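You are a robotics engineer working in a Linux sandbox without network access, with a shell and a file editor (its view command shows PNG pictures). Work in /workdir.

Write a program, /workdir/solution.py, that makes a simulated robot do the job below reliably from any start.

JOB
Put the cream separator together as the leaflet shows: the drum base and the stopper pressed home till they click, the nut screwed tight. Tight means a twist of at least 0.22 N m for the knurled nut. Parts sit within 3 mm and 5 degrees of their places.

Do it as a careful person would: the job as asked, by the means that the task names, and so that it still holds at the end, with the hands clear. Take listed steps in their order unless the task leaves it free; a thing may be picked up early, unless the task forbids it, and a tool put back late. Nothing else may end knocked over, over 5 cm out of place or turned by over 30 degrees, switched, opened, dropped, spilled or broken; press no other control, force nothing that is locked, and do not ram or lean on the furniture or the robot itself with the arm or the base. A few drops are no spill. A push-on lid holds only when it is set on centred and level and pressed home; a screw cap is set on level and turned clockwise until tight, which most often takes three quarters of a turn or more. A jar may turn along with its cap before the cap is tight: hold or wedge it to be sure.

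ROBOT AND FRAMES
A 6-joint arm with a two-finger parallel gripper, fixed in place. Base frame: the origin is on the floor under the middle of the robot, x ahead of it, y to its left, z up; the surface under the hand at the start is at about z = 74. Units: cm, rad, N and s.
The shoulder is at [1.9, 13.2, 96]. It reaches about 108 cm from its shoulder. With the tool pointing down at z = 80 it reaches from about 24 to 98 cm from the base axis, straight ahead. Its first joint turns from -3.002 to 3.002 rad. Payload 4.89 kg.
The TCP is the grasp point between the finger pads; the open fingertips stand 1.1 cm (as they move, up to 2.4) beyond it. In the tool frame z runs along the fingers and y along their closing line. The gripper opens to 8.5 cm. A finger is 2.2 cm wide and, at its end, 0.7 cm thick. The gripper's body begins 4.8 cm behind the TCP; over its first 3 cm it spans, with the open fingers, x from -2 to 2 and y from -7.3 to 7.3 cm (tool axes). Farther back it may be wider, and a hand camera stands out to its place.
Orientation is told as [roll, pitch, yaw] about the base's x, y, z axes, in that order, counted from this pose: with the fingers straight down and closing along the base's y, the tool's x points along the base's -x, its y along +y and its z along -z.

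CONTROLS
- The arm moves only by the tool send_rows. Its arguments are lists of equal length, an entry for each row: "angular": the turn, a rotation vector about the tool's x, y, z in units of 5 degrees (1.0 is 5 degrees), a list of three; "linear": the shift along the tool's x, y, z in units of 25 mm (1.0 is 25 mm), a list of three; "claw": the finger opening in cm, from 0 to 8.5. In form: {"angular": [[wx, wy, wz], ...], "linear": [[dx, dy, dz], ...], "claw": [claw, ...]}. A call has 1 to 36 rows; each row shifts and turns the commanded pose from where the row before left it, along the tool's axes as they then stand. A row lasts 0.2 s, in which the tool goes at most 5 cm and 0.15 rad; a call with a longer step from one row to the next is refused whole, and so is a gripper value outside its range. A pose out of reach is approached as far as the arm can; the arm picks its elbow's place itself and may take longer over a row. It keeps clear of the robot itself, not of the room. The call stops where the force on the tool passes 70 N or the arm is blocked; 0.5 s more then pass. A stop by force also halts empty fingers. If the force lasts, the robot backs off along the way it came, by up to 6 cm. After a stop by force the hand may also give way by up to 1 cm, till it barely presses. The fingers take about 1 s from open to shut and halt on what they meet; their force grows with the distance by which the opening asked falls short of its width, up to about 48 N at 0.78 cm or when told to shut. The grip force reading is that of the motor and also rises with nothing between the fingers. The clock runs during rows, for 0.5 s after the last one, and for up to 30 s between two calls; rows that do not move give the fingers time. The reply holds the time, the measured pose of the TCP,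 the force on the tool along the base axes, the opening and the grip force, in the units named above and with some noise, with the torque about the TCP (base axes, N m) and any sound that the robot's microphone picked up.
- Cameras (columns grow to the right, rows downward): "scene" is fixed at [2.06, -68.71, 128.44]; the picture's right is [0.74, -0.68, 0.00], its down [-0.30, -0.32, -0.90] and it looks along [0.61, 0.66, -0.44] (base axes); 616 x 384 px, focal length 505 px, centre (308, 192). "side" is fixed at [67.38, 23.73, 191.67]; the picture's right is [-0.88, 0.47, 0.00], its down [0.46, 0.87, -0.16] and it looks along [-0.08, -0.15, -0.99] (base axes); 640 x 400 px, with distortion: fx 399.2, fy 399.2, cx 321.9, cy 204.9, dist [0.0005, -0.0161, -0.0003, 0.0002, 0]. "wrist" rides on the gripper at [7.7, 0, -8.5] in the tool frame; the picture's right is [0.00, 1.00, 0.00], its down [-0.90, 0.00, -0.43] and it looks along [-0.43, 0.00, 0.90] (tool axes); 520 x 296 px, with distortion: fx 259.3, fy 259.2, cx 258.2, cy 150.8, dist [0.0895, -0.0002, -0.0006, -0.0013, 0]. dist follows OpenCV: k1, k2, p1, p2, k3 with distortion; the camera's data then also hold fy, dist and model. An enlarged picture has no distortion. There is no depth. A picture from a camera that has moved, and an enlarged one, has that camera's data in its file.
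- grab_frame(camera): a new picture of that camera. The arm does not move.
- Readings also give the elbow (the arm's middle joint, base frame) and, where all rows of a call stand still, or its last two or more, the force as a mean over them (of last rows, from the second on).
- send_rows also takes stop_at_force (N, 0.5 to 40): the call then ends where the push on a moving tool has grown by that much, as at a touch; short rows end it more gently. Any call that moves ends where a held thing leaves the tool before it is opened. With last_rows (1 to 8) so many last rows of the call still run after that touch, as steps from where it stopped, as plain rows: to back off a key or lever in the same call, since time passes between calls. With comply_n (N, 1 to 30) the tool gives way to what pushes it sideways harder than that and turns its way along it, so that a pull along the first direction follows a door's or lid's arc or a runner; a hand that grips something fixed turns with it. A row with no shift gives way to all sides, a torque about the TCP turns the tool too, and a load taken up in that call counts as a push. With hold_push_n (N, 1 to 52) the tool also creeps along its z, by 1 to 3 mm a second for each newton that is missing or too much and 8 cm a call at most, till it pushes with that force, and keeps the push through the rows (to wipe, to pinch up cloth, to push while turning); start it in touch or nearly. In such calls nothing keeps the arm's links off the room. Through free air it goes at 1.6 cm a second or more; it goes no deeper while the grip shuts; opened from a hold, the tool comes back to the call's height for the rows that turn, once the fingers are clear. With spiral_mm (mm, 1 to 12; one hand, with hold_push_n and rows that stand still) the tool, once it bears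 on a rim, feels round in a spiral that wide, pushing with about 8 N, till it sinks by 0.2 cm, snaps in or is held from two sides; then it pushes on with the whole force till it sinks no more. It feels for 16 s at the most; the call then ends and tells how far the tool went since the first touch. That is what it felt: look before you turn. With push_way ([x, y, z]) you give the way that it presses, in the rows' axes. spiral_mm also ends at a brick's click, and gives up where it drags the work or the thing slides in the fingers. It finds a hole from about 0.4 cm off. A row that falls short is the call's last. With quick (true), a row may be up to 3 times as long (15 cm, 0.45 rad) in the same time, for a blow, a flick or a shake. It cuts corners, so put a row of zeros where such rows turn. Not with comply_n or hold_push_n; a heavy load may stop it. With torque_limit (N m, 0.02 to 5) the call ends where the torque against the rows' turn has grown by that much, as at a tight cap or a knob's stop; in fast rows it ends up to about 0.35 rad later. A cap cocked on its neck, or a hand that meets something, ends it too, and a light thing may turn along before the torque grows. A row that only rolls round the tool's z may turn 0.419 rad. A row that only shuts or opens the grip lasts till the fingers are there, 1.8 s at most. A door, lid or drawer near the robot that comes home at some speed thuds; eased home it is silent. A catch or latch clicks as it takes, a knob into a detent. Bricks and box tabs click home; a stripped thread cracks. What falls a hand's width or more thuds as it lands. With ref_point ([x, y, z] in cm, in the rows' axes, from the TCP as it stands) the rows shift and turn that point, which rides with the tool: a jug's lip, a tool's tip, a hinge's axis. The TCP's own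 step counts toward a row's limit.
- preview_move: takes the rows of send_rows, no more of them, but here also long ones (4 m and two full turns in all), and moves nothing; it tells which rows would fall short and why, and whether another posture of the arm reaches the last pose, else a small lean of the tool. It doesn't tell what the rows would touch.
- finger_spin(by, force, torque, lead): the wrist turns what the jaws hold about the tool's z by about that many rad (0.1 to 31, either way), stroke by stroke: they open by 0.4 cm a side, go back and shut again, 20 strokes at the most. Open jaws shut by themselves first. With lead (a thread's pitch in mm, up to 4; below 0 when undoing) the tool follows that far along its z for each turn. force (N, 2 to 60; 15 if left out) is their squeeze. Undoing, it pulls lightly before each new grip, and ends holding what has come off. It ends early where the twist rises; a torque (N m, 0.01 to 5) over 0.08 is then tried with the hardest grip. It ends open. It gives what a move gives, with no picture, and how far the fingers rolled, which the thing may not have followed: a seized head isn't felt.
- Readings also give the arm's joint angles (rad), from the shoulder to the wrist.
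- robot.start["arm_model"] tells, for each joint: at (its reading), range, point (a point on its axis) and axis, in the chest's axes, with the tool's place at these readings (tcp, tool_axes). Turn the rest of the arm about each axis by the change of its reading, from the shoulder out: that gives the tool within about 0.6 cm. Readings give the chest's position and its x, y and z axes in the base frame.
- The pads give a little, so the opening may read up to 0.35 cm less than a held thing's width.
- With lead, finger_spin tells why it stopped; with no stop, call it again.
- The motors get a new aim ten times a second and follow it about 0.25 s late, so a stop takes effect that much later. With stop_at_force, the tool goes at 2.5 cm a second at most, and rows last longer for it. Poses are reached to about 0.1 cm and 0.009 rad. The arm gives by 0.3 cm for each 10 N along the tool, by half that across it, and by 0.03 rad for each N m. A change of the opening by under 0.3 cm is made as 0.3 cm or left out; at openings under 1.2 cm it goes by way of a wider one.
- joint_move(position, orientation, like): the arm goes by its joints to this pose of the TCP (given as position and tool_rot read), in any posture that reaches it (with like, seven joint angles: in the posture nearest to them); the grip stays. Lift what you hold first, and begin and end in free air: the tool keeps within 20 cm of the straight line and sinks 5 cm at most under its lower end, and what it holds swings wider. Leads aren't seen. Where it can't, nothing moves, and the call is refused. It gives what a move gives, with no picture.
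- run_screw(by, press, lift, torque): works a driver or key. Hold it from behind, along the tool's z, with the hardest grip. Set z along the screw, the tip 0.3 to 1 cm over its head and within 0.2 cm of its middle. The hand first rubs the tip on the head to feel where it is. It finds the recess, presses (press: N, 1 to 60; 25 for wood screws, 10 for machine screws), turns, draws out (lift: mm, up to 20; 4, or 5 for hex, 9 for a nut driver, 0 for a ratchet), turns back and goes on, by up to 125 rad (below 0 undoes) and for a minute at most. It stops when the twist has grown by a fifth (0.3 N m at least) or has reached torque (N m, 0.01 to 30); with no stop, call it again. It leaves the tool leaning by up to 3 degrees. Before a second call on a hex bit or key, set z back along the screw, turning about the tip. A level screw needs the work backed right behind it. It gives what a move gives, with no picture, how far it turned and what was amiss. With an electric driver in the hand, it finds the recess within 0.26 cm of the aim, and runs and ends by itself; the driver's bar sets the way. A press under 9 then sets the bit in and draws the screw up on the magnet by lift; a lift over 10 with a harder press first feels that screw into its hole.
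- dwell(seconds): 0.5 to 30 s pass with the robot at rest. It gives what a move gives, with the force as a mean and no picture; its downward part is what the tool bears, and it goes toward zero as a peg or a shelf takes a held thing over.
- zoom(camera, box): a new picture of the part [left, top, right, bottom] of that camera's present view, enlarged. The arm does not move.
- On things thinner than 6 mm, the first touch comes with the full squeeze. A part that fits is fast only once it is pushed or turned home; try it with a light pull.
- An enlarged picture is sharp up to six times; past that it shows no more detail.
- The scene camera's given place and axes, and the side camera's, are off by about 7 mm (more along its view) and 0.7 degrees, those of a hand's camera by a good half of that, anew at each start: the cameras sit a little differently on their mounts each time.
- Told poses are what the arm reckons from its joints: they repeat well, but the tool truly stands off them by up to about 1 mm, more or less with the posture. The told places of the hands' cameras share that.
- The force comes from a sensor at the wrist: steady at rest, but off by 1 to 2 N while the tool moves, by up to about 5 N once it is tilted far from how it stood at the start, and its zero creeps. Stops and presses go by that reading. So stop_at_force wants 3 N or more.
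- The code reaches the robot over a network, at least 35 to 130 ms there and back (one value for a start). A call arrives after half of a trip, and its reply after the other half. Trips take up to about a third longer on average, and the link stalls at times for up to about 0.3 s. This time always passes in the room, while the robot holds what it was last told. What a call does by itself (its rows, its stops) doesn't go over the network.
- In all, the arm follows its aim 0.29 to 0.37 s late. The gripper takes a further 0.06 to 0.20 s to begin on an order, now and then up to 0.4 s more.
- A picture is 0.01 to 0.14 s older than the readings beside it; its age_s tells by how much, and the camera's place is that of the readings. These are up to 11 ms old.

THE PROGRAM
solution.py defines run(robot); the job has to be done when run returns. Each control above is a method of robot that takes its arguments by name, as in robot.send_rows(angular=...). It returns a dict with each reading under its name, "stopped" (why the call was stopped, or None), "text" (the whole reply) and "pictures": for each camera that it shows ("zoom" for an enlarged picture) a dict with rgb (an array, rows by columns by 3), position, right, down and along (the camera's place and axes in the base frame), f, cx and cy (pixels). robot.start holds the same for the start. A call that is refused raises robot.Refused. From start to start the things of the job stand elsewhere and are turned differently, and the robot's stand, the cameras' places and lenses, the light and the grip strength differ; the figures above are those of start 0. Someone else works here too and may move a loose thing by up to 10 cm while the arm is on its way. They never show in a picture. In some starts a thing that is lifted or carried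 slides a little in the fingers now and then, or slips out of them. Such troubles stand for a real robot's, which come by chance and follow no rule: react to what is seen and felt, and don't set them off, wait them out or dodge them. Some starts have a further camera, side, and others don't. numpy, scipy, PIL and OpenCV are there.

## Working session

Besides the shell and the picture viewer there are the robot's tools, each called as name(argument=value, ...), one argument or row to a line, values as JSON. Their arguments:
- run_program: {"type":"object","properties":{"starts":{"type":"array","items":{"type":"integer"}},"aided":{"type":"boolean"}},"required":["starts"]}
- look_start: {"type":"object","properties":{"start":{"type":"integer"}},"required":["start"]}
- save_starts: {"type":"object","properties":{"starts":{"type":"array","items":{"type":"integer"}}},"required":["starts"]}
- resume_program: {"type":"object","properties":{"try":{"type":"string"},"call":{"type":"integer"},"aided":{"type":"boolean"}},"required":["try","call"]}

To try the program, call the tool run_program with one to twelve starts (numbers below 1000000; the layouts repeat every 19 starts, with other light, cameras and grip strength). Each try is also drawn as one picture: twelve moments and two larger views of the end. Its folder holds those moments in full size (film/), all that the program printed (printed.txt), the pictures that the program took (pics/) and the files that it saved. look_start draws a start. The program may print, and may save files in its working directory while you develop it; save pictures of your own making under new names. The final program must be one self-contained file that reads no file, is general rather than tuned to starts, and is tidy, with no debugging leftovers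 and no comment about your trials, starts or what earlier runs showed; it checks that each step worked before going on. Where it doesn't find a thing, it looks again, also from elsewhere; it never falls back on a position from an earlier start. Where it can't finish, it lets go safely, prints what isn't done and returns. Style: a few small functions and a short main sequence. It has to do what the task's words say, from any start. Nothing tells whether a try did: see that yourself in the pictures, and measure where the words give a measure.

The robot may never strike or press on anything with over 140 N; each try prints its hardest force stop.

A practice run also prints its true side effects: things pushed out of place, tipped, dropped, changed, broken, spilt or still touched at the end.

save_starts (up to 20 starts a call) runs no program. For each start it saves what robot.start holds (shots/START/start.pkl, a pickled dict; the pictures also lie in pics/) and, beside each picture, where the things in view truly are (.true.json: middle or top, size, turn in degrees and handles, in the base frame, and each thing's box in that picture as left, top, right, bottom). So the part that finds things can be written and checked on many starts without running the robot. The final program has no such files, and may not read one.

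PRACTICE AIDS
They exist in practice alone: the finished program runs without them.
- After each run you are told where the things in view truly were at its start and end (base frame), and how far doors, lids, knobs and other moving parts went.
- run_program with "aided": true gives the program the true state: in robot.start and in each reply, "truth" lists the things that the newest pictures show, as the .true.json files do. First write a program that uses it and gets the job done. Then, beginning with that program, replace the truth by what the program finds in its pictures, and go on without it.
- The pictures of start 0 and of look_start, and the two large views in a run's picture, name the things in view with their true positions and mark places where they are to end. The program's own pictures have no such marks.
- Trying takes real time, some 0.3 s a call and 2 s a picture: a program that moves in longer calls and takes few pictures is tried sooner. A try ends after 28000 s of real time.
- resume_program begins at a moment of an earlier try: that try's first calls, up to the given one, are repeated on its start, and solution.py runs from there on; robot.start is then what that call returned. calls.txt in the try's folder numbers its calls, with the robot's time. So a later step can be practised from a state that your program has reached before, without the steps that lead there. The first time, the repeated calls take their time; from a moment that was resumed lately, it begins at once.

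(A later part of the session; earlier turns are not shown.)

```bash
cd /workdir && ls && ls runs | tail -20 && wc -l src/*.py solution.py && md5sum solution.py
```

```text
build.sh
dev
final.sh
mont.py
pics
runs
shots
solution.py
src
start0
038_start42
039_start100
039_start101
039_start102
039_start103
039_start104
039_start105
040_start106
040_start107
040_start108
040_start109
040_start110
040_start111
041_start112
041_start113
041_start114
041_start115
041_start116
041_start117
041_start118
   194 src/a_arm.py
   160 src/b_eye.py
   149 src/c_shapes.py
   143 src/d_fit.py
   190 src/e_find.py
   201 src/f_plan.py
   524 src/g_job.py
  1543 solution.py
  3104 total
e9f5b1acac40f9e1d241e2d240f7f7d8  solution.py
```

```bash
cd /workdir && cat src/g_job.py
```

```text
# ---------------------------------------------------------------- the leaflet's steps

Step = namedtuple("Step", "name level drop turn", defaults=[0, None])
Step.__doc__ = """A part, the height of its foot over the housing's, the height over its seat at which it is let go and,
for a spout, its bearing from the cord in degrees."""
STEPS = [
    Step("drum base", 8.35),
    Step("sealing ring", 8.92, 1.33),
    *[Step("cone disc", 9.13 + 0.375 * k, max(1.4 - 0.375 * k, 0.1)) for k in range(7)],
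    Step("top disc", 11.73, 0.1),
    Step("hood", 9.29),
    Step("nut", 15.35),
    Step("skim milk spout", 7.87, turn=110),
    Step("cream spout", 12.88, turn=-110),
    Step("float chamber", 16.27),
    Step("float", 17.6),
    Step("milk bowl", 19.27),
    Step("stopper", 20.25),
]
Survey = namedtuple("Survey", "spacing margin slant")
SURVEYS = [Survey((24, 34), (11, 20), 0), Survey((18, 26), (8, 12), 15), Survey((18, 26), (14, 25), -15)]
CLICKING, TIGHT, ATTEMPTS = ("drum base", "stopper"), 0.33, 12


class Worker:
    """Looks, reaches and handles; `held` is the part in the hand, in the tool frame."""

    def __init__(self, robot):
        self.arm = Arm(robot)
        self.eye, self.bench = Eye(self.arm), Bench(74.0)
        self.held, self.grip, self.last_seen, self.fast = None, None, None, False
        self.shunned, self.todo = [], list(STEPS)

    # -- moving

    def balls(self):
        balls = hand_balls(max(self.arm.width, self.arm.claw))
        if self.held:
            balls = np.r_[balls, np.insert(apply(self.held.T, self.held.shape.hull()), 3, 0.3, axis=1)]
        return balls

    def travel(self, goal):
        self.arm.move(*plan_route(self.arm, self.bench, goal, self.balls()), goal, step=2.5 if self.held else 4.0)

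    def go_to_see(self, target, distance, yaw, slants):
        """Takes the camera to the first free place from which it sees the target; tells whether there was one."""
        poses = [self.eye.aimed(target, distance + farther, yaw + turn, np.radians(slant))
                 for turn in (0, 0.8, -0.8, 1.6, -1.6) for farther in (0, 3) for slant in slants]
        free = np.flatnonzero(room(self.arm, self.bench, poses, self.balls())[0] > 2.5)
        if len(free):
            self.travel(poses[free[0]])
        return len(free) > 0

    # -- looking

    def look_down(self, spot, slant=0):
        slants = slant + np.array([0, 8, -8, 16, -16, 24, 32, 40])
        return self.go_to_see(spot, 56, 0.7 * np.arctan2(spot[1], spot[0] - self.arm.shoulder[0]), slants)

    def survey(self, spacing, margin, slant):
        return [self.eye.wide() for spot in self.bench.spots(spacing, margin) if self.look_down(spot, slant)]

    def close_up(self, thing, margin=0.8):
        return self.eye.close_up(apply(thing.T, thing.shape.hull(margin)))

    def get_bearings(self):
        """Measures the table, finds the housing, sets the camera right on it and takes stock of the parts."""
        bench = self.bench
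        self.arm.claw = 8.5
        self.arm.move(raised(self.arm.aim, max(bench.table + 38 - self.arm.aim[2, 3], 0)))
        overview = [self.eye.zoom(np.r_[0, 0, self.eye.size]) for y in (22, -22)
                    if self.go_to_see(np.array([50, y, bench.table]), 60, 0, (0, 8))]
        bench.measure_table(overview)
        views = []
        for survey in SURVEYS:
            views += self.survey(*survey)
            bench.measure_table(views + overview)
            bench.fixtures = find_leaflet(views, bench.table)
            bench.stack = find(views, "housing", 1, bench.spots(TILE, 2), bench.fixtures)
            if bench.stack:
                break
        else:
            raise Trouble("the housing is not to be seen")
        bench.stack = [self.measure_housing(bench.stack[0])]
        bench.table = bench.stack[0].T[2, 3]
        bench.take_stock(views, self.todo)

    def measure_housing(self, housing):
        views, top = [], apply(housing.T, (0, 0, housing.shape.height))
        stands = [(15, 40, 0, 0), (16, 12, -4, 0), (18, -18, 0, 0), (38, -15, 0, 12), (38, 12, -10, 0), (38, 35, 0, -12)]
        for k, yaw in enumerate((-1.8, -0.6, 0.6, 1.8)):
            for distance, slant, *aside in stands[k % 2::2][::(-1) ** k]:
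                if self.go_to_see(top + apply(pose(yaw=yaw), (*aside, 0)), distance, yaw, [slant]):
                    views.append(self.close_up(housing, 1.5))
        housing = calibrate(self.eye, views, housing)
        lugs = search(views, Thing("lugs", housing.T), (0, 0, 0, 0, 0, np.pi / 2), 0.1, [housing])[0]
        lugs = fit(views, lugs, (0, 0, 0, 0, 0, 0.02), [housing])[0]
        label = ring(6.35, 4, 60)[0][26:35]
        return max((housing.moved(lugs.T @ pose(yaw=yaw)) for yaw in (0, np.pi)), key=lambda guess: sum(
            view.share_of("blue", apply(guess.T, label)[showing(view, apply(guess.T, label), [guess])]) for view in views))

    def recount(self, views):
        """Brings the loose parts up to date. One that turns up in a new place counts once it is made out from close by."""
        bench = self.bench
        bench.forget_gone(views)
        for name in bench.EASIEST_FIRST:
            missing = bench.missing(name, self.todo)
            for part in find(views, name, missing and missing + 2, bench.spots(TILE, 2), bench.things, dropped=True):
                if bench.missing(name, self.todo) and self.study(part):
                    bench.note_supports(views, [part])

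    def locate(self, name):
        """A loose part of this name. Looks where one went missing and, if none is known, all over and from elsewhere."""
        bench = self.bench
        for survey in [None, *SURVEYS]:
            if survey:
                self.recount(self.survey(*survey))
            elif self.last_seen is not None:
                spot = np.r_[self.last_seen, bench.table]
                self.recount([self.eye.wide() for slant in (15, -15) if self.look_down(spot, slant)])
            parts = [part for part in bench.loose if part.name == name]
            if parts:
                return min(parts, key=lambda part: apart(part.T, bench.stack[0].T))
        raise Trouble(f"the {name} is not to be seen")

    def look_round(self, thing, yaw, slants, extra):
        """Close-ups of a thing at several slants."""
        hull = thing.shape.hull()
        target, distance = apply(thing.T, (hull.min(0) + hull.max(0)) / 2), 10 + 2.4 * hull[:, 0].max() + extra
        return [self.close_up(thing, 1.5) for slant in slants if self.go_to_see(target, distance, yaw, (slant, 12))]

    def study(self, part):
        """Looks at a part from more sides, sets its pose right or forgets it, and tells whether it is there."""
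        bench, yaw, cover = self.bench, self.arm.yaw, self.bench.but(part)
        bench.loose += [part] * (part not in bench.things)
        views = self.look_round(part, yaw, (35, -10), 8) + self.look_round(part, yaw - np.copysign(1.4, yaw), (30,), 8)
        seen, share = best_rest(views, part, cover, bench.table)
        note("study", views, seen, share, cover, part)
        part.T = seen.T
        if share < DOUBTFUL:
            bench.forget(part)
        return share >= DOUBTFUL

    def sight(self, part):
        """Sets a loose part's pose right from close by."""
        views, cover = [self.close_up(part, 1.5)], self.bench.but(part)
        seen, share = match(views, part, cover, 1.2)
        note("sight", views, seen, share, cover, part)
        if share > SURE:
            part.T = seen.T
        elif not self.study(part):
            raise Trouble(f"the {part.name} is not where it was")

    def check_hold(self):
        """Sees how the held part sits in the fingers."""
        part, cover = self.held.moved(self.arm.T @ self.held.T), self.bench.things
        views = [self.close_up(part, 1.2)]
        seen, share = match(views, part, cover, 0.24, 0.36, 0, 0.12)
        if share < SURE:
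            seen, share = max((seen, share), match(views, part, cover, 0.6, 0.9, 0.2, 0.2), key=lambda pair: pair[1])
        note("hold", views, seen, share, cover, part)
        if share < LIKELY:
            raise Trouble(f"the {part.name} doesn't sit right in the fingers")
        self.held = seen.moved(inverse(self.arm.T) @ seen.T)

    def inspect(self, step):
        """Looks at the separator, from a second side if need be. Returns the step's part as it is seen there, or None."""
        bench, part, place = self.bench, Thing(step.name, self.seat(step)), STEPS.index(step) + 1
        cover, level = [thing for thing in bench.stack if thing.name != step.name], part.T[2, 3]
        over = max(thing.T[2, 3] + thing.shape.height for thing in cover) - level
        yaw, slants = (heading(part.T) + np.pi, (45, 25)) if step.turn else (self.arm.yaw, (28, -5))
        bench.stack[place:place + 1] = bench.stack[place:place + 1] or [part]
        for side in (0, 1.2 if wrap(yaw) < 0 else -1.2):
            views = self.look_round(part, yaw + side, slants, max(over - part.shape.height / 2, 0.3 * part.shape.height))
            guess = aim_pipe(views, part, cover) if step.turn else part
            fits, rise = [match(views, guess, cover, 0.45, 0.15)], np.clip(over, 1, 8) / 2
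            if fits[0][1] < SURE:
                fits.append(match(views, guess.moved(raised(guess.T, rise)), cover, 0.4, rise, 0.3))
            seen, share = max(fits, key=lambda pair: pair[1])
            note("inspect", views, seen, share, cover, part)
            if share > LIKELY and seen.T[2, 3] > level - 0.2:
                bench.stack[place] = seen
                return seen
        return None

    # -- handling

    def seat(self, step):
        return self.bench.stack[0].T @ pose((0, 0, step.level), np.radians(step.turn or 0))

    def goals(self, step, part):
        """The poses in which the part may be set on. Discs keep their bearing, so that they nest alike."""
        seat = raised(self.seat(step), step.drop)
        if step.name == "stopper":
            seat[:2, 3] = self.bench.stack[STEPS.index(step)].T[:2, 3]
        if step.turn is not None:
            return [seat]
        turns = [0] if "disc" in step.name else np.radians(range(0, 360, 30))
        return [pose(seat[:3, 3], heading(part.T) + turn) for turn in turns]

    def approach(self, part, goals):
        """Brings the hand over a part, with a close look on the way. Returns the plan for taking it."""
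        arm = self.arm
        for seen in (False, True):
            plan = plan_grasp(arm, self.bench, part, goals, self.shunned)
            if plan is None:
                raise Trouble(f"there is no room to take the {part.name}")
            hover, arm.claw = drawn_back(part.T @ plan.grasp, HOVER), plan.grip.opening
            if np.linalg.norm(twist(inverse(arm.aim) @ hover) * np.repeat((1, 6), 3)) > 1.5:
                self.travel(hover)
            if not seen:
                self.sight(part)
        return plan

    def pick(self, part, goals):
        """Takes the part up; returns the goal that suits the grasp."""
        arm, self.last_seen = self.arm, part.middle[:2]
        plan = self.approach(part, goals)
        T, self.grip = part.T @ plan.grasp, plan.grip
        self.shunned.append(T)
        self.bench.forget(part)
        arm.settle(drawn_back(T, 3.5))
        if arm.feel(T, 6):
            if np.linalg.norm(arm.T[:3, 3] - T[:3, 3]) > 0.3:
                raise Trouble(f"something is in the way at the {part.name}")
            arm.move(raised(arm.aim, 0.08))
        if not 0.3 * self.grip.width < arm.grip(self.grip.width if self.grip.inside else 0) < self.grip.width + 0.5:
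            raise Trouble(f"the fingers missed the {part.name}")
        self.held = part.moved(inverse(arm.T) @ part.T)
        arm.move(raised(arm.aim, 4), step=1)
        self.check_hold()
        return plan.goal

    def carry_over(self, goal):
        """Brings the held part right over its goal, just clear of the separator."""
        over = raised(goal, max(self.bench.top() + 1.5 - goal[2, 3], 1.5))
        self.travel(over @ inverse(self.held.T))
        self.check_hold()
        self.arm.settle(over @ inverse(self.held.T))

    def height_over(self, goal):
        return (self.arm.T @ self.held.T)[2, 3] - goal[2, 3]

    def lower(self, goal, force=6):
        return self.arm.feel(goal @ inverse(self.held.T), force)

    def slide_on(self, goal, slack, force=12, spirals=(3, 3, 4)):
        """Lowers the held part to within `slack` of the goal, giving way sideways and feeling round if it bears on a rim.
        Returns by how much it falls short."""
        arm = self.arm
        self.lower(goal)
        note("lowered", self.height_over(goal), arm)
        for options in [{"comply_n": 2}] + [{"spiral_mm": size} for size in spirals]:
            if self.height_over(goal) > slack:
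                arm.press(force, 6, **options)
                note("pressed", self.height_over(goal), arm)
            if self.height_over(goal) > slack:
                arm.move(raised(arm.aim, 0.5))
                self.lower(pose(np.r_[(arm.T @ self.held.T)[:2, 3] - goal[:2, 3], 0] / 2) @ goal)
                note("on", self.height_over(goal), arm)
        return self.height_over(goal) - slack

    def push_in(self, step, goal):
        """Finds the socket of a part that clicks, trying round about without dragging it along, and presses it home."""
        arm = self.arm
        for aside in [np.zeros(3), *ring(0.5, 0, 6)[0]]:
            spot = shifted(goal, aside - 0.2 * UP)
            arm.move(raised(spot, self.height_over(spot) + 0.4) @ inverse(self.held.T))
            if self.slide_on(spot, 0.9, spirals=()) < 0:
                break
            arm.move(raised(arm.aim, 0.4))
        else:
            raise Trouble(f"the {step.name} doesn't go into its socket")
        arm.press(20, 6, comply_n=2)
        note("in hand", self.height_over(goal), self.arm)
        self.let_go()
        if "snap" not in arm.heard:
            self.click_home(step, goal)
        self.fast = True

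    def let_go(self, opening=None):
        arm = self.arm
        arm.grip(0 if self.held and self.grip.inside else opening or arm.width + 1.1)
        self.held = None
        arm.move(drawn_back(arm.aim, HOVER), step=1.5)

    def click_home(self, step, goal):
        """Presses on the part's top with shut fingers, harder and harder, until it clicks."""
        arm, top = self.arm, apply(goal, (0, 0, SHAPES[step.name].height))
        T = drawn_back(tool_pose(top, arm.yaw), tip_reach(0))
        arm.claw = 0.0
        arm.move(raised(arm.aim, 2), raised(T, 6))
        arm.settle(raised(T, 2))
        arm.feel(raised(T, -0.3))
        for force in (15, 25, 35, 45, 52):
            if "snap" not in arm.heard:
                arm.press(force)
                note("click", force, arm.T[2, 3] - T[2, 3], arm)
        arm.move(raised(T, 4), step=1.5)
        if "snap" not in arm.heard:
            raise Trouble(f"the {step.name} didn't click")

    def screw_tight(self, goal):
        arm = self.arm
        self.lower(raised(goal, 0.4), 4)
        note("nut on", self.height_over(goal), arm)
        for _ in range(4):
            reply = arm.read(arm.robot.finger_spin(by=25, force=20, torque=TIGHT, lead=1.5))
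            arm.aim, arm.claw = arm.T, arm.width
            note("spun", self.height_over(goal), arm)
            self.fast = "torque asked" in (reply["stopped"] or "")
            if self.fast:
                break
        self.let_go(self.grip.opening)

    def lay_ring(self, level):
        """Lowers the ring with its far side dipped into the groove first, as the fingers don't fit in there."""
        pinch = apply(level @ inverse(self.held.T), (0, 0, tip_reach(0.5) - 0.5))
        across = unit((level[:3, 3] - pinch) * [1, 1, 0])
        dipped = nudge(np.r_[pinch + 0.08 * across, np.radians(7) * np.cross(UP, across)]) @ shifted(level, -pinch)
        self.lower(raised(level, 2.5))
        self.arm.settle(raised(dipped, 1.8) @ inverse(self.held.T), step=1)
        if self.lower(raised(dipped, -0.3), 3):
            self.arm.move(raised(self.arm.aim, 0.15))
        note("ring", self.height_over(dipped), self.arm)
        self.let_go(1.2)

    def tamp_ring(self, seat, seen):
        """Presses the high side of a cocked ring into the groove with the corner of one finger."""
        arm, high = self.arm, np.arctan2(-seen.T[1, 2], -seen.T[0, 2])
        corner, balls = tool_pose((0, 0, 0.45), 0, np.radians(42)) @ pose((1.1, 0, -tip_reach(1.8))), hand_balls(1.8)
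        poses = [pose(seat[:3, 3], high - side * np.pi / 2) @ shifted(corner, (0, side * 4.3, 0)) for side in (-1, 1)]
        T = max(poses, key=lambda T: room(arm, self.bench, [raised(T, 3), drawn_back(T, HOVER)], balls, seen)[0].min())
        arm.claw = 1.8
        self.travel(raised(T, 9))
        arm.settle(raised(T, 2.5))
        arm.feel(T, 4)
        note("tamp", arm.T[2, 3] - T[2, 3], arm)
        arm.move(raised(T, 9))

    def tamp_disc(self, seat, seen):
        """Presses a disc that hangs askew down onto the others, with a fingertip on its high and on its low side."""
        arm, high = self.arm, np.arctan2(-seen.T[1, 2], -seen.T[0, 2])
        top = seat[:3, 3] + seen.shape.height * UP
        poses = [drawn_back(tool_pose(top, high + side * np.pi / 2), tip_reach(2)) for side in (-1, 1)]
        T = min(poses, key=lambda T: abs(arm.posture(T).spin))
        arm.claw = 3.2
        self.travel(raised(T, self.bench.top() + 2 - top[2]))
        arm.settle(raised(T, seen.T[2, 3] - seat[2, 3] + 0.8), step=1)
        arm.grip(2.1)
        arm.feel(raised(T, -0.3), 4)
        note("tamp", arm.T[2, 3] - T[2, 3], arm)
        arm.grip(3.2)
        arm.move(raised(T, 8), step=1.5)

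    def set_on(self, step, goal):
        if goal is None:
            raise Trouble(f"the {step.name} can only be set on from a better place")
        self.carry_over(goal)
        self.arm.heard = ""
        if step.name == "sealing ring":
            self.lay_ring(goal)
        elif step.name == "nut":
            self.screw_tight(goal)
        elif step.name in CLICKING:
            self.push_in(step, goal)
        else:
            disc = "disc" in step.name
            if (self.slide_on(goal, 0.5, 6, (3,)) if disc else self.slide_on(raised(goal, -0.2), 0.35)) > 0.4:
                raise Trouble(f"the {step.name} doesn't go onto its seat")
            self.let_go()

    def seated(self, step, part):
        return np.abs((part.T - self.seat(step))[:3, 3]).max() < 0.22 and lean(part.T) < np.radians(4)

    def off_bearing(self, step, part):
        """By how much a spout is turned from its bearing; zero if that is near enough."""
        error = wrap(heading(part.T) - heading(self.seat(step)))
        return error if step.turn and abs(error) > np.radians(2) else 0.0

    def lead(self, part, ways, claw):
        """Takes hold of a part on the separator and leads it along that way of the tool which has most room."""
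        def ease(way):
            poses = [drawn_back(way[0], HOVER), *way, drawn_back(way[-1], HOVER)]
            return min(room(arm, self.bench, poses, hand_balls(arm.claw), part)[0].min(), 1.5) + way[0][2, 2] ** 2
        arm = self.arm
        arm.claw = 4.0
        way = max(ways, key=ease)
        self.travel(drawn_back(way[0], HOVER))
        arm.settle(way[0], step=1)
        arm.grip(claw)
        arm.settle(*way[1:], step=0.5)
        note("led", arm)
        self.let_go(4.0)

    def swing_spout(self, step, spout):
        """Takes a spout's pipe loosely between the fingers and leads it round to its bearing."""
        pipe, error = spout.moved(np.eye(4)).pipe, self.off_bearing(step, spout)
        end = apply(pipe.T, (0, 0, pipe.shape.height - 1))
        holds = [drawn_back(tool_pose(end, yaw, np.cos(yaw) * tilt), tip_reach(2) - 1)
                 for yaw in (0, np.pi) for tilt in np.radians(range(0, 76, 15))]
        turns = np.linspace(error, 0, int(abs(error) / 0.15) + 2)
        self.lead(spout, [[self.seat(step) @ pose(yaw=turn) @ hold for turn in turns] for hold in holds], 2.0)

    def centre_bowl(self, bowl):
        """Takes the bowl by the stopper and sets it in the middle."""
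        off = (self.bench.stack[0].T - bowl.T)[:3, 3] * [1, 1, 0]
        knob = apply(self.seat(STEPS[-1]), (0, 0, 6.7)) - off
        T = drawn_back(tool_pose(knob, self.arm.yaw), tip_reach(2.4))
        self.lead(bowl, [[T, shifted(T, off + 0.1 * UP), shifted(T, off)]], 0.0)

    def put_down(self, step):
        """Sets the held part down on a free spot of the table, so that it is easy to take again."""
        arm, bench, held = self.arm, self.bench, self.held
        if apart(arm.T @ held.T, bench.stack[0].T) < 3:
            arm.move(raised(arm.aim, max(bench.top() + 1.5 - (arm.T @ held.T)[2, 3], 0)), step=1)
        T = plan_put_down(arm, bench, held, self.balls(), lambda part: self.goals(step, part)) @ inverse(held.T)
        self.travel(raised(T, 4))
        arm.feel(raised(T, -1), 4)
        self.last_seen = (T @ held.T)[:2, 3]
        self.let_go()

    def recover(self, step):
        """Frees the hand after something went wrong, and notes where the part was last."""
        arm = self.arm
        arm.rest()
        if self.held and arm.width > 0.3 * self.grip.width:
            self.put_down(step)
        else:
            if self.held:
                self.last_seen = (arm.T @ self.held.T)[:2, 3]
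            self.held, arm.claw = None, max(arm.claw, arm.width + 1.5 * (arm.claw == 0))
            arm.move(drawn_back(arm.aim, 3), step=1.5)

    def work_at(self, step, on_top):
        """Does what the step needs next. `on_top` is its part, if that was seen on the separator."""
        seat = self.seat(step)
        if on_top and step.name == "sealing ring" and on_top.T[2, 3] < seat[2, 3] + 1.5:
            self.tamp_ring(seat, on_top)
        elif on_top and "disc" in step.name and apart(on_top.T, seat) < 0.8:
            self.tamp_disc(seat, on_top)
        elif on_top and step.turn and self.seated(step, on_top):
            self.swing_spout(step, on_top)
        else:
            if not on_top:
                del self.bench.stack[STEPS.index(step) + 1:]
            part = on_top or self.locate(step.name)
            self.set_on(step, self.pick(part, self.goals(step, part)))
        self.last_seen = seat[:2, 3]

    def done(self, step, on_top):
        if step.name in CLICKING:
            return self.fast
        in_place = on_top and self.seated(step, on_top) and not self.off_bearing(step, on_top)
        return in_place and (self.fast or step.name != "nut")

    def install(self, step):
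        """Works at a step until its part is seen to sit right and, where it has to be fast, is heard or felt to be so."""
        self.shunned, self.last_seen, self.fast, troubles = [], None, False, [None]
        while len(troubles) <= ATTEMPTS:
            try:
                if troubles[-1]:
                    self.recover(step)
                near = self.last_seen is not None and np.linalg.norm(self.last_seen - self.seat(step)[:2, 3]) < 7
                on_top = self.inspect(step) if near else None
                if self.done(step, on_top):
                    return
                if not self.fast:
                    self.work_at(step, on_top)
                troubles.append(None)
            except Trouble as trouble:
                note("trouble", self.arm)
                troubles.append(str(trouble))
                if troubles.count(troubles[-1]) > 3:
                    raise
                print(f"Going over it again, as {trouble}.")
        raise Trouble(f"the {step.name} could not be put in place")

    def square_up(self, step):
        """Sees that a spout or the bowl hasn't shifted under the later parts, and sets it right if it has."""
        for _ in range(4):
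            part = self.inspect(step)
            if part is None:
                break
            if self.off_bearing(step, part):
                self.swing_spout(step, part)
            elif step.turn or self.seated(step, part):
                return
            else:
                self.centre_bowl(part)
        raise Trouble(f"the {step.name} isn't seen to sit right in the end")

    def stand_clear(self):
        """Sets down what the hand holds, right below if there is no better way, and takes the hand up and away."""
        arm = self.arm
        if self.held:
            with contextlib.suppress(Trouble):
                self.recover(self.todo[0])
        if self.held:
            arm.feel(raised(arm.aim, self.bench.table - arm.aim[2, 3]), 4)
            self.let_go()
        arm.move(raised(arm.aim, np.clip(self.bench.table + 42 - arm.aim[2, 3], 0, 25)))


def run(robot):
    worker = Worker(robot)
    try:
        worker.get_bearings()
        note("bench", worker)
        while worker.todo:
            worker.install(worker.todo[0])
            worker.todo.pop(0)
        for step in STEPS:
            if step.turn or step.name == "milk bowl":
                worker.square_up(step)
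        print("The separator is put together.")
    except (Trouble, robot.Refused) as trouble:
        print(f"Stopped, as {trouble}. Not put on: {', '.join(step.name for step in worker.todo) or 'nothing'}.")
    try:
        worker.stand_clear()
    except (Trouble, robot.Refused) as trouble:
        print(f"The hand is not clear, as {trouble}.")
```

```bash
cd /workdir && cat src/d_fit.py src/e_find.py
```

```text
# ---------------------------------------------------------------- fitting a shape to pictures

SURE, LIKELY, DOUBTFUL = 0.72, 0.56, 0.48  # shares of a part's edges that the pictures bear out


class Thing:
    """Something with a shape at a pose."""

    def __init__(self, name, T, shape=None):
        self.name, self.shape, self.T = name, shape or SHAPES[name], T

    def moved(self, T):
        return Thing(self.name, T, self.shape)

    @property
    def middle(self):
        return apply(self.T, self.shape.middle)

    @property
    def lying(self):
        return abs(self.T[2, 2]) < 0.8

    @property
    def pipe(self):
        return Thing("pipe", self.T @ self.shape.annex[1], self.shape.annex[0])

    def distance(self, points):
        return self.shape.distance(apply(inverse(self.T), points))

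    def hides(self, points, eye):
        back = inverse(self.T)
        return self.shape.hides(apply(back, points), apply(back, eye))


def showing(view, points, cover):
    shown = view.inside(view.project(points)) & ~view.behind_fingers(points)
    for other in cover:
        shown[shown] = ~other.hides(points[shown], view.T[:3, 3])
    return shown


def visible_edges(view, thing, cover):
    """Points and tangents of the edges that show in the view. `cover` lists the things that may hide them."""
    points, tangents = thing.shape.edges(apply(inverse(thing.T), view.T[:3, 3]))
    points, tangents = apply(thing.T, points), tangents @ thing.T[:3, :3].T
    shown = showing(view, points, cover)
    return points[shown], tangents[shown]


def visible_skin(view, thing, cover):
    points = apply(thing.T, thing.shape.skin)
    return points[showing(view, points, [thing, *cover])]


def search(views, thing, spans, step, cover=(), by_colour=False):
    """The best match on a grid of poses round the thing's, and its score. `spans` gives the half ranges along and
    about the base's axes."""
    middle = thing.middle
    edges = [(view, *visible_edges(view, thing, cover)) for view in views]
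    edges = [(view, points - middle, tangents) for view, points, tangents in edges if len(points) > 15]
    if not edges:
        return thing, 0.0
    spread = np.concatenate([points for _, points, _ in edges])
    every = len(spread) // 150 + 1
    steps = [step] * 3 + [step / np.percentile(np.linalg.norm(np.cross(spread, axis), axis=1), 80) for axis in np.eye(3)]
    axes = [np.linspace(-span, span, 2 * int(np.ceil(span / s)) + 1) for span, s in zip(spans, steps)]
    shifts, turns = (np.stack(np.meshgrid(*part), -1).reshape(-1, 3) for part in (axes[:3], axes[3:]))
    turns = [nudge(np.r_[middle, turn]) for turn in turns]
    scores = np.array([np.hstack([view.edge_scores(apply(T, points[::every]), tangents[::every] @ T[:3, :3].T, shifts, step)
                                  for view, points, tangents in edges]).mean(1) for T in turns])
    if by_colour:
        view, skin = views[0], visible_skin(views[0], thing, cover) - middle
        tinted = view.tint(thing.shape.colour)
        scores *= [0.4 + 0.6 * tinted[view.pixels(apply(T, skin), shifts)].sum(1) / max(len(skin), 1) for T in turns]
    turn, shift = np.unravel_index(scores.argmax(), scores.shape)
    return thing.moved(shifted(turns[turn], shifts[shift]) @ shifted(thing.T, -middle)), scores.max()


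def edge_pulls(view, thing, cover, centre, reach):
    """For each edge point in the view, how it moves in the picture as the thing shifts and turns about the centre, and
    how far off the picture's edge lies. None if too little shows."""
    points, tangents = visible_edges(view, thing, cover)
    if len(points) <= 15:
        return None
    uv, normals = view.trace(points, tangents)
    pull = np.stack([((view.project(points + 0.01 * axis) - uv) * normals).sum(1) / 0.01 for axis in np.eye(3)], 1)
    scale = view.pixels_per_cm(thing.middle)
    offsets = view.edge_offsets(uv, normals, max(2, round(reach * scale)))
    return np.c_[pull, np.cross(points - centre, pull)], offsets, np.full(len(points), scale)


def fit(views, thing, freedom, cover=(), reaches=(0.14, 0.08, 0.05)):
    """Draws the thing's edges onto the pictures' edges. `freedom` tells how far its pose may be off along and about the
    base's axes. Returns the thing at its new pose and the share of its edges that was found."""
    frame, total, share = pose(thing.middle), np.zeros(6), 0.0
    prior = np.diag(1 / np.maximum(freedom, 1e-6) ** 2)
    for reach in reaches:
        pulls = list(filter(None, (edge_pulls(view, thing, cover, frame[:3, 3], reach) for view in views)))
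        if not pulls:
            return thing, 0.0
        slopes, offsets, scales = map(np.concatenate, zip(*pulls))
        found, step = np.isfinite(offsets), np.zeros(6)
        slopes, offsets, slack = slopes[found], offsets[found], np.maximum(0.7, 0.4 * reaches[-1] * scales[found])
        for width in (3, 2, 1, 1, 0.7, 0.7):
            weights = 0.2 / slack ** 2 / (1 + ((offsets - slopes @ step) / (width * slack)) ** 2) ** 2
            step = np.linalg.solve(slopes.T * weights @ slopes + prior, slopes.T * weights @ offsets - prior @ total)
        thing, total = thing.moved(frame @ nudge(step) @ inverse(frame) @ thing.T), total + step
        share = np.sum(np.abs(offsets - slopes @ step) < 1.75 * slack) / len(found)
    return thing, share


def match(views, guess, cover, aside, rise=0.0, tilt=0.0, step=0.15):
    """Searches so far round the guess and fits. A spout's bearing is judged by its pipe alone, and the spout doesn't
    count as found if the pipe is missing where it should show."""
    piped = bool(guess.shape.annex) and sum(len(visible_edges(view, guess.pipe, [guess, *cover])[0]) for view in views) > 40
    turn = 0.1 * (piped or guess.lying)
    seen = search(views, guess, (aside, aside, rise, tilt, tilt, turn * (tilt == 0)), step, cover)[0]
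    seen, share = fit(views, seen, (0.3, 0.3, 0.3, 0.1, 0.1, turn) if rise else (0.3, 0.3, 0.05, 0, 0, turn), cover)
    if piped:
        share = min(share, 2 * fit(views, seen.pipe, (0.1, 0.1, 0.1, 0, 0, 0), [seen, *cover], (0.15,))[1])
    return seen, share


def calibrate(eye, views, thing):
    """Corrects the camera's mounting so that all views agree on where an upright thing stands; returns the thing."""
    for spans in ((1.2, 1.2, 0.9, 0, 0, 0), (0.2, 0.2, 0.2, 0, 0, 0), (0,) * 6):
        prior = np.c_[np.diag([0.02 / 0.5] * 3 + [0.02 / 0.008] * 3), np.zeros((6, 3))]
        rows, wanted = [prior], [-prior[:, :6] @ twist(eye.correction)]
        for view in views:
            seen, share = fit([view], search([view], thing, spans, 0.12)[0], (1, 1, 1, 0, 0, 0))
            if share > 0.5:
                mark, expected = (apply(inverse(view.T) @ T, (0, 0, 8.6)) for T in (seen.T, thing.T))
                trust = np.eye(3) - 0.75 * np.outer(unit(mark), unit(mark))
                rows.append(trust @ np.c_[np.eye(3), np.cross(np.eye(3), mark).T, -view.T[:3, :3].T])
                wanted.append(trust @ (expected - mark))
        if len(rows) < 5:
            raise Trouble(f"the {thing.name} is not to be made out from close by")
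        step = np.linalg.lstsq(np.concatenate(rows), np.concatenate(wanted), rcond=None)[0]
        note("calibrate", len(rows) - 1, step, np.abs(np.concatenate(rows) @ step - np.concatenate(wanted))[6:].max())
        eye.correction, thing = eye.correction @ nudge(step[:6]), thing.moved(shifted(thing.T, step[6:]))
    return thing


# ---------------------------------------------------------------- finding things on the table

def tipped(shape, degrees):
    """The pose of a part that lies on the table tipped by this angle, with its middle over the origin."""
    T = pose(pitch=np.radians(degrees)) @ pose(-shape.middle)
    return raised(T, -apply(T, np.insert(shape.section, 1, 0, axis=1))[:, 2].min())


TILE, SEEN = 6.0, 0.45
PERCHES = {"cone disc": 2.14, "top disc": 2.14, "sealing ring": 1.68}
LYING = {"stopper": 84.6}
TOPPLED = {"drum base": (115.4,), "cone disc": (180,), "top disc": (118.2, 180), "hood": (116.4, 90, 180), "nut": (90,),
           "skim milk spout": (180, 90), "cream spout": (180, 90), "float chamber": (180, 90), "float": (90,),
           "milk bowl": (180,)}


def rests(name, dropped):
    """The poses in which a part is laid out, on a peg, on rails or on the table, and those a fall may leave it in."""
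    perched = [pose(PERCHES[name] * UP)] if name in PERCHES else []
    return perched + [tipped(SHAPES[name], angle) for angle in (LYING.get(name, 0), *TOPPLED.get(name, ()) * dropped)]


def best_view(views, thing, cover):
    """The view that shows the thing most centrally, as a list of one or none."""
    def off_centre(view):
        size = np.array(view.rgb.shape[1::-1])
        room = size / 2 - min(thing.shape.bound, 8) * view.pixels_per_cm(thing.middle) * 0.6
        return np.max(np.abs(view.project(thing.middle) - size / 2) / np.maximum(room, 1))
    skin = apply(thing.T, thing.shape.skin[::len(thing.shape.skin) // 100 + 1])
    clear = (view for view in sorted(views, key=off_centre)
             if off_centre(view) < 1.25 and showing(view, skin, cover).mean() > 0.65)
    return list(itertools.islice(clear, 1))


def coloured_area(view, thing, colour):
    """How many square cm of a colour show round the thing."""
    scale, reach = view.pixels_per_cm(thing.middle), thing.shape.bound + TILE / 2
    low, high = (np.int_(view.project(thing.middle) + side * reach * scale).clip(0) for side in (-1, 1))
    return view.tint(colour)[low[1]:high[1], low[0]:high[0]].sum() / scale ** 2


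def overlaps(thing, others):
    return any(np.linalg.norm((thing.middle - other.middle)[:2]) < 0.7 * (thing.shape.radius + other.shape.radius)
               for other in others if other.shape.colour)


def aim_pipe(views, spout, cover):
    """Turns a spout so that its pipe lies where the pictures show it."""
    def score(guess):
        pipe, hiding = guess.pipe, [*cover, spout.moved(guess.T @ pose(yaw=np.pi))]
        end = apply(pipe.T, [(0, 0, pipe.shape.height - 1)])
        return max((search([view], pipe, np.zeros(6), 0.5, hiding, by_colour=True)[1]
                    for view in views if showing(view, end, hiding)[0]), default=0)
    return max((spout.moved(spout.T @ pose(yaw=yaw)) for yaw in np.radians(range(0, 360, 4))), key=score)


def sighting(views, thing, cover):
    """Looks for the thing within half a tile of its pose; returns a rating and the thing."""
    lying, handed = thing.lying, bool(thing.shape.annex)
    seen = best_view(views, thing, [other for other in cover if not other.shape.colour])
    if not seen or coloured_area(seen[0], thing, thing.shape.colour) < 3 or coloured_area(seen[0], thing, "wood") < 25:
        return 0, thing
    thing, score = search(seen, thing, (TILE / 2, TILE / 2, 0, 0, 0, np.pi * lying), 0.3, cover, by_colour=True)
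    seen = score > 0.25 and not overlaps(thing, cover) and best_view(views, thing, cover)
    if not seen:
        return 0, thing
    if handed:
        thing = aim_pipe(views, thing, cover)
    thing, score = search(seen, thing, (0.6, 0.6, 0, 0, 0, 0.1 * (lying or handed)), 0.2, cover, by_colour=True)
    fitted, share = fit(seen, thing, (0.5, 0.5, 0.3, 0, 0, 0.1 * (lying or handed)), cover, (0.3, 0.2, 0.1))
    on_wood = seen[0].share_round("wood", apply(fitted.T, thing.shape.hull()), 1.5)
    in_colour = seen[0].share_of(thing.shape.colour, visible_skin(seen[0], fitted, cover))
    ray = fitted.middle - seen[0].T[:3, 3]
    enough = 0.2 if thing.shape.colour == "pale" else 0.45
    rating = (score + share) / 2 * min(on_wood / 0.55, 1) * min(in_colour / enough, 1)
    return rating, thing.moved(shifted(fitted.T, ray * (thing.middle - fitted.middle)[2] / ray[2]))


def find(views, name, count, tiles, known, dropped=False):
    """Up to `count` parts of this name that aren't among the known things."""
    found = []
    for batch in [rests(name, True)] if dropped else [[rest] for rest in rests(name, False)]:
        rated = [sighting(views, Thing(name, pose(tile) @ rest), known + found)
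                 for tile in tiles for rest in batch if len(found) < count]
        for rating, thing in sorted(rated, key=lambda pair: -pair[0]):
            if rating > SEEN and len(found) < count and not overlaps(thing, found):
                found.append(thing)
    return found


def best_rest(views, part, cover, table):
    """Of all ways in which a part may rest, the one that explains most edges in the close-ups, and its share."""
    def evidence(pair):
        return (pair[1] - 0.4) * sum(len(visible_edges(view, pair[0], cover)[0]) for view in views)
    guesses = [part]
    for rest in rests(part.name, True):
        guess = part.moved(pose((*part.middle[:2], table)) @ rest)
        guess = search(views, guess, (2, 2, 0, 0, 0, np.pi * guess.lying), 0.25, cover)[0]
        guesses.append(aim_pipe(views, guess, cover) if guess.shape.annex else guess)
    fits = [match(views, guess, cover, 0.6, 0.6, 0.15) for guess in guesses]
    if max(fits, key=evidence)[1] < SURE:
        propped = (search(views, guess, (1.2, 1.2, 1.5, 0.7, 0.7, 0), 0.3, cover)[0] for guess in guesses)
        fits += [match(views, guess, cover, 0.3, 0.3, 0.1) for guess in propped]
    return max(fits, key=evidence)


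def find_leaflet(views, table):
    guesses = [Thing("leaflet", pose((x, y, table))) for x in (75, 90, 105) for y in range(-45, 46, 15)]
    leaflet = max((search(views, guess, (7.5, 7.5, 0, 0, 0, 0.5), 1.2) for guess in guesses), key=lambda pair: pair[1])[0]
    leaflet, score = search(views, leaflet, (2, 2, 0, 0, 0, 0.1), 0.5)
    return [leaflet] if score > 0.6 else []


class Bench:
    """What is known of the table: the fixtures, the loose parts and the separator as far as it is built."""

    EASIEST_FIRST = ["milk bowl", "float chamber", "skim milk spout", "cream spout", "hood", "drum base", "float", "nut",
                     "top disc", "cone disc", "sealing ring", "stopper"]

    def __init__(self, table):
        self.table, self.fixtures, self.loose, self.stack = table, [], [], []
        self.edges = np.array([[25.0, -50.0], [100.0, 50.0]])

    def spots(self, spacing, margin):
        """Points all over the table, row by row."""
        low, high = self.edges[0] + margin, self.edges[1] - margin
        xs, ys = map(np.linspace, low, high, np.int_(np.ceil((high - low).clip(0) / spacing)) + 1)
        return np.array([(x, y, self.table) for row, x in enumerate(xs) for y in ys[::(-1) ** row]])

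    def measure_table(self, views):
        """Sets the table's edges to where its wood is seen to end."""
        axes = np.arange(15.0, 136), np.arange(-100.0, 101)
        points = np.stack(np.meshgrid(*axes, [self.table], indexing="ij"), -1)[:, :, 0]
        seen, wood = np.zeros((2, *points.shape[:2]))
        for view in views:
            uv = view.project(points)
            inside = view.inside(uv)
            seen += inside
            wood[inside] += view.tint("wood")[tuple(np.int_(uv[inside]).T[::-1])]
        top = ndimage.binary_opening(wood > 0.4 * seen, np.ones((6, 6)))
        for k, axis in enumerate(axes):
            lengths = top.sum(1 - k)
            if lengths.any():
                self.edges[:, k] = axis[lengths > 0.4 * lengths.max()][[0, -1]]

    @property
    def things(self):
        return self.fixtures + self.loose + self.stack

    def but(self, thing):
        return [other for other in self.things if other is not thing]

    def top(self):
        return max(thing.T[2, 3] + thing.shape.height for thing in self.stack)

    def forget(self, thing):
        self.loose, self.stack = ([other for other in group if other is not thing] for group in (self.loose, self.stack))

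    def forget_gone(self, views):
        """Forgets the loose parts that the views show to be gone."""
        for thing in self.loose:
            if best_view(views, thing, self.but(thing)):
                rating, seen = sighting(views, thing, self.but(thing))
                if rating < SEEN or apart(seen.T, thing.T) > 1:
                    self.forget(thing)

    def missing(self, name, steps):
        return [step.name for step in steps].count(name) - [thing.name for thing in self.loose].count(name)

    def take_stock(self, views, steps):
        for name in self.EASIEST_FIRST:
            self.loose += find(views, name, self.missing(name, steps), self.spots(TILE, 2), self.things)
        self.note_supports(views, self.loose)

    def note_supports(self, views, parts):
        """Notes the rack or the pegs that these parts rest on, if they do."""
        def fixture(name, at, spans):
            guess = Thing(name, pose((*at[:2], self.table)))
            self.fixtures = [other for other in self.fixtures if other.name != name]
            self.fixtures.append(search(views, guess, spans, 0.2, self.loose)[0])
        parts = [part for part in parts if part.T[2, 3] > self.table + 1.4 and lean(part.T) < 0.1]
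        pegs = [part.T[:3, 3] for part in parts if "disc" in part.name]
        self.fixtures += [Thing("peg", pose((*at[:2], self.table))) for at in pegs]
        if len(pegs) > 5:
            fixture("peg board", (np.min(pegs, 0) + np.max(pegs, 0)) / 2, (1, 1, 0, 0, 0, np.pi / 2))
        for part in parts:
            if part.name == "sealing ring":
                fixture("rack", part.middle, (0.6, 0.6, 0, 0, 0, np.pi))
```

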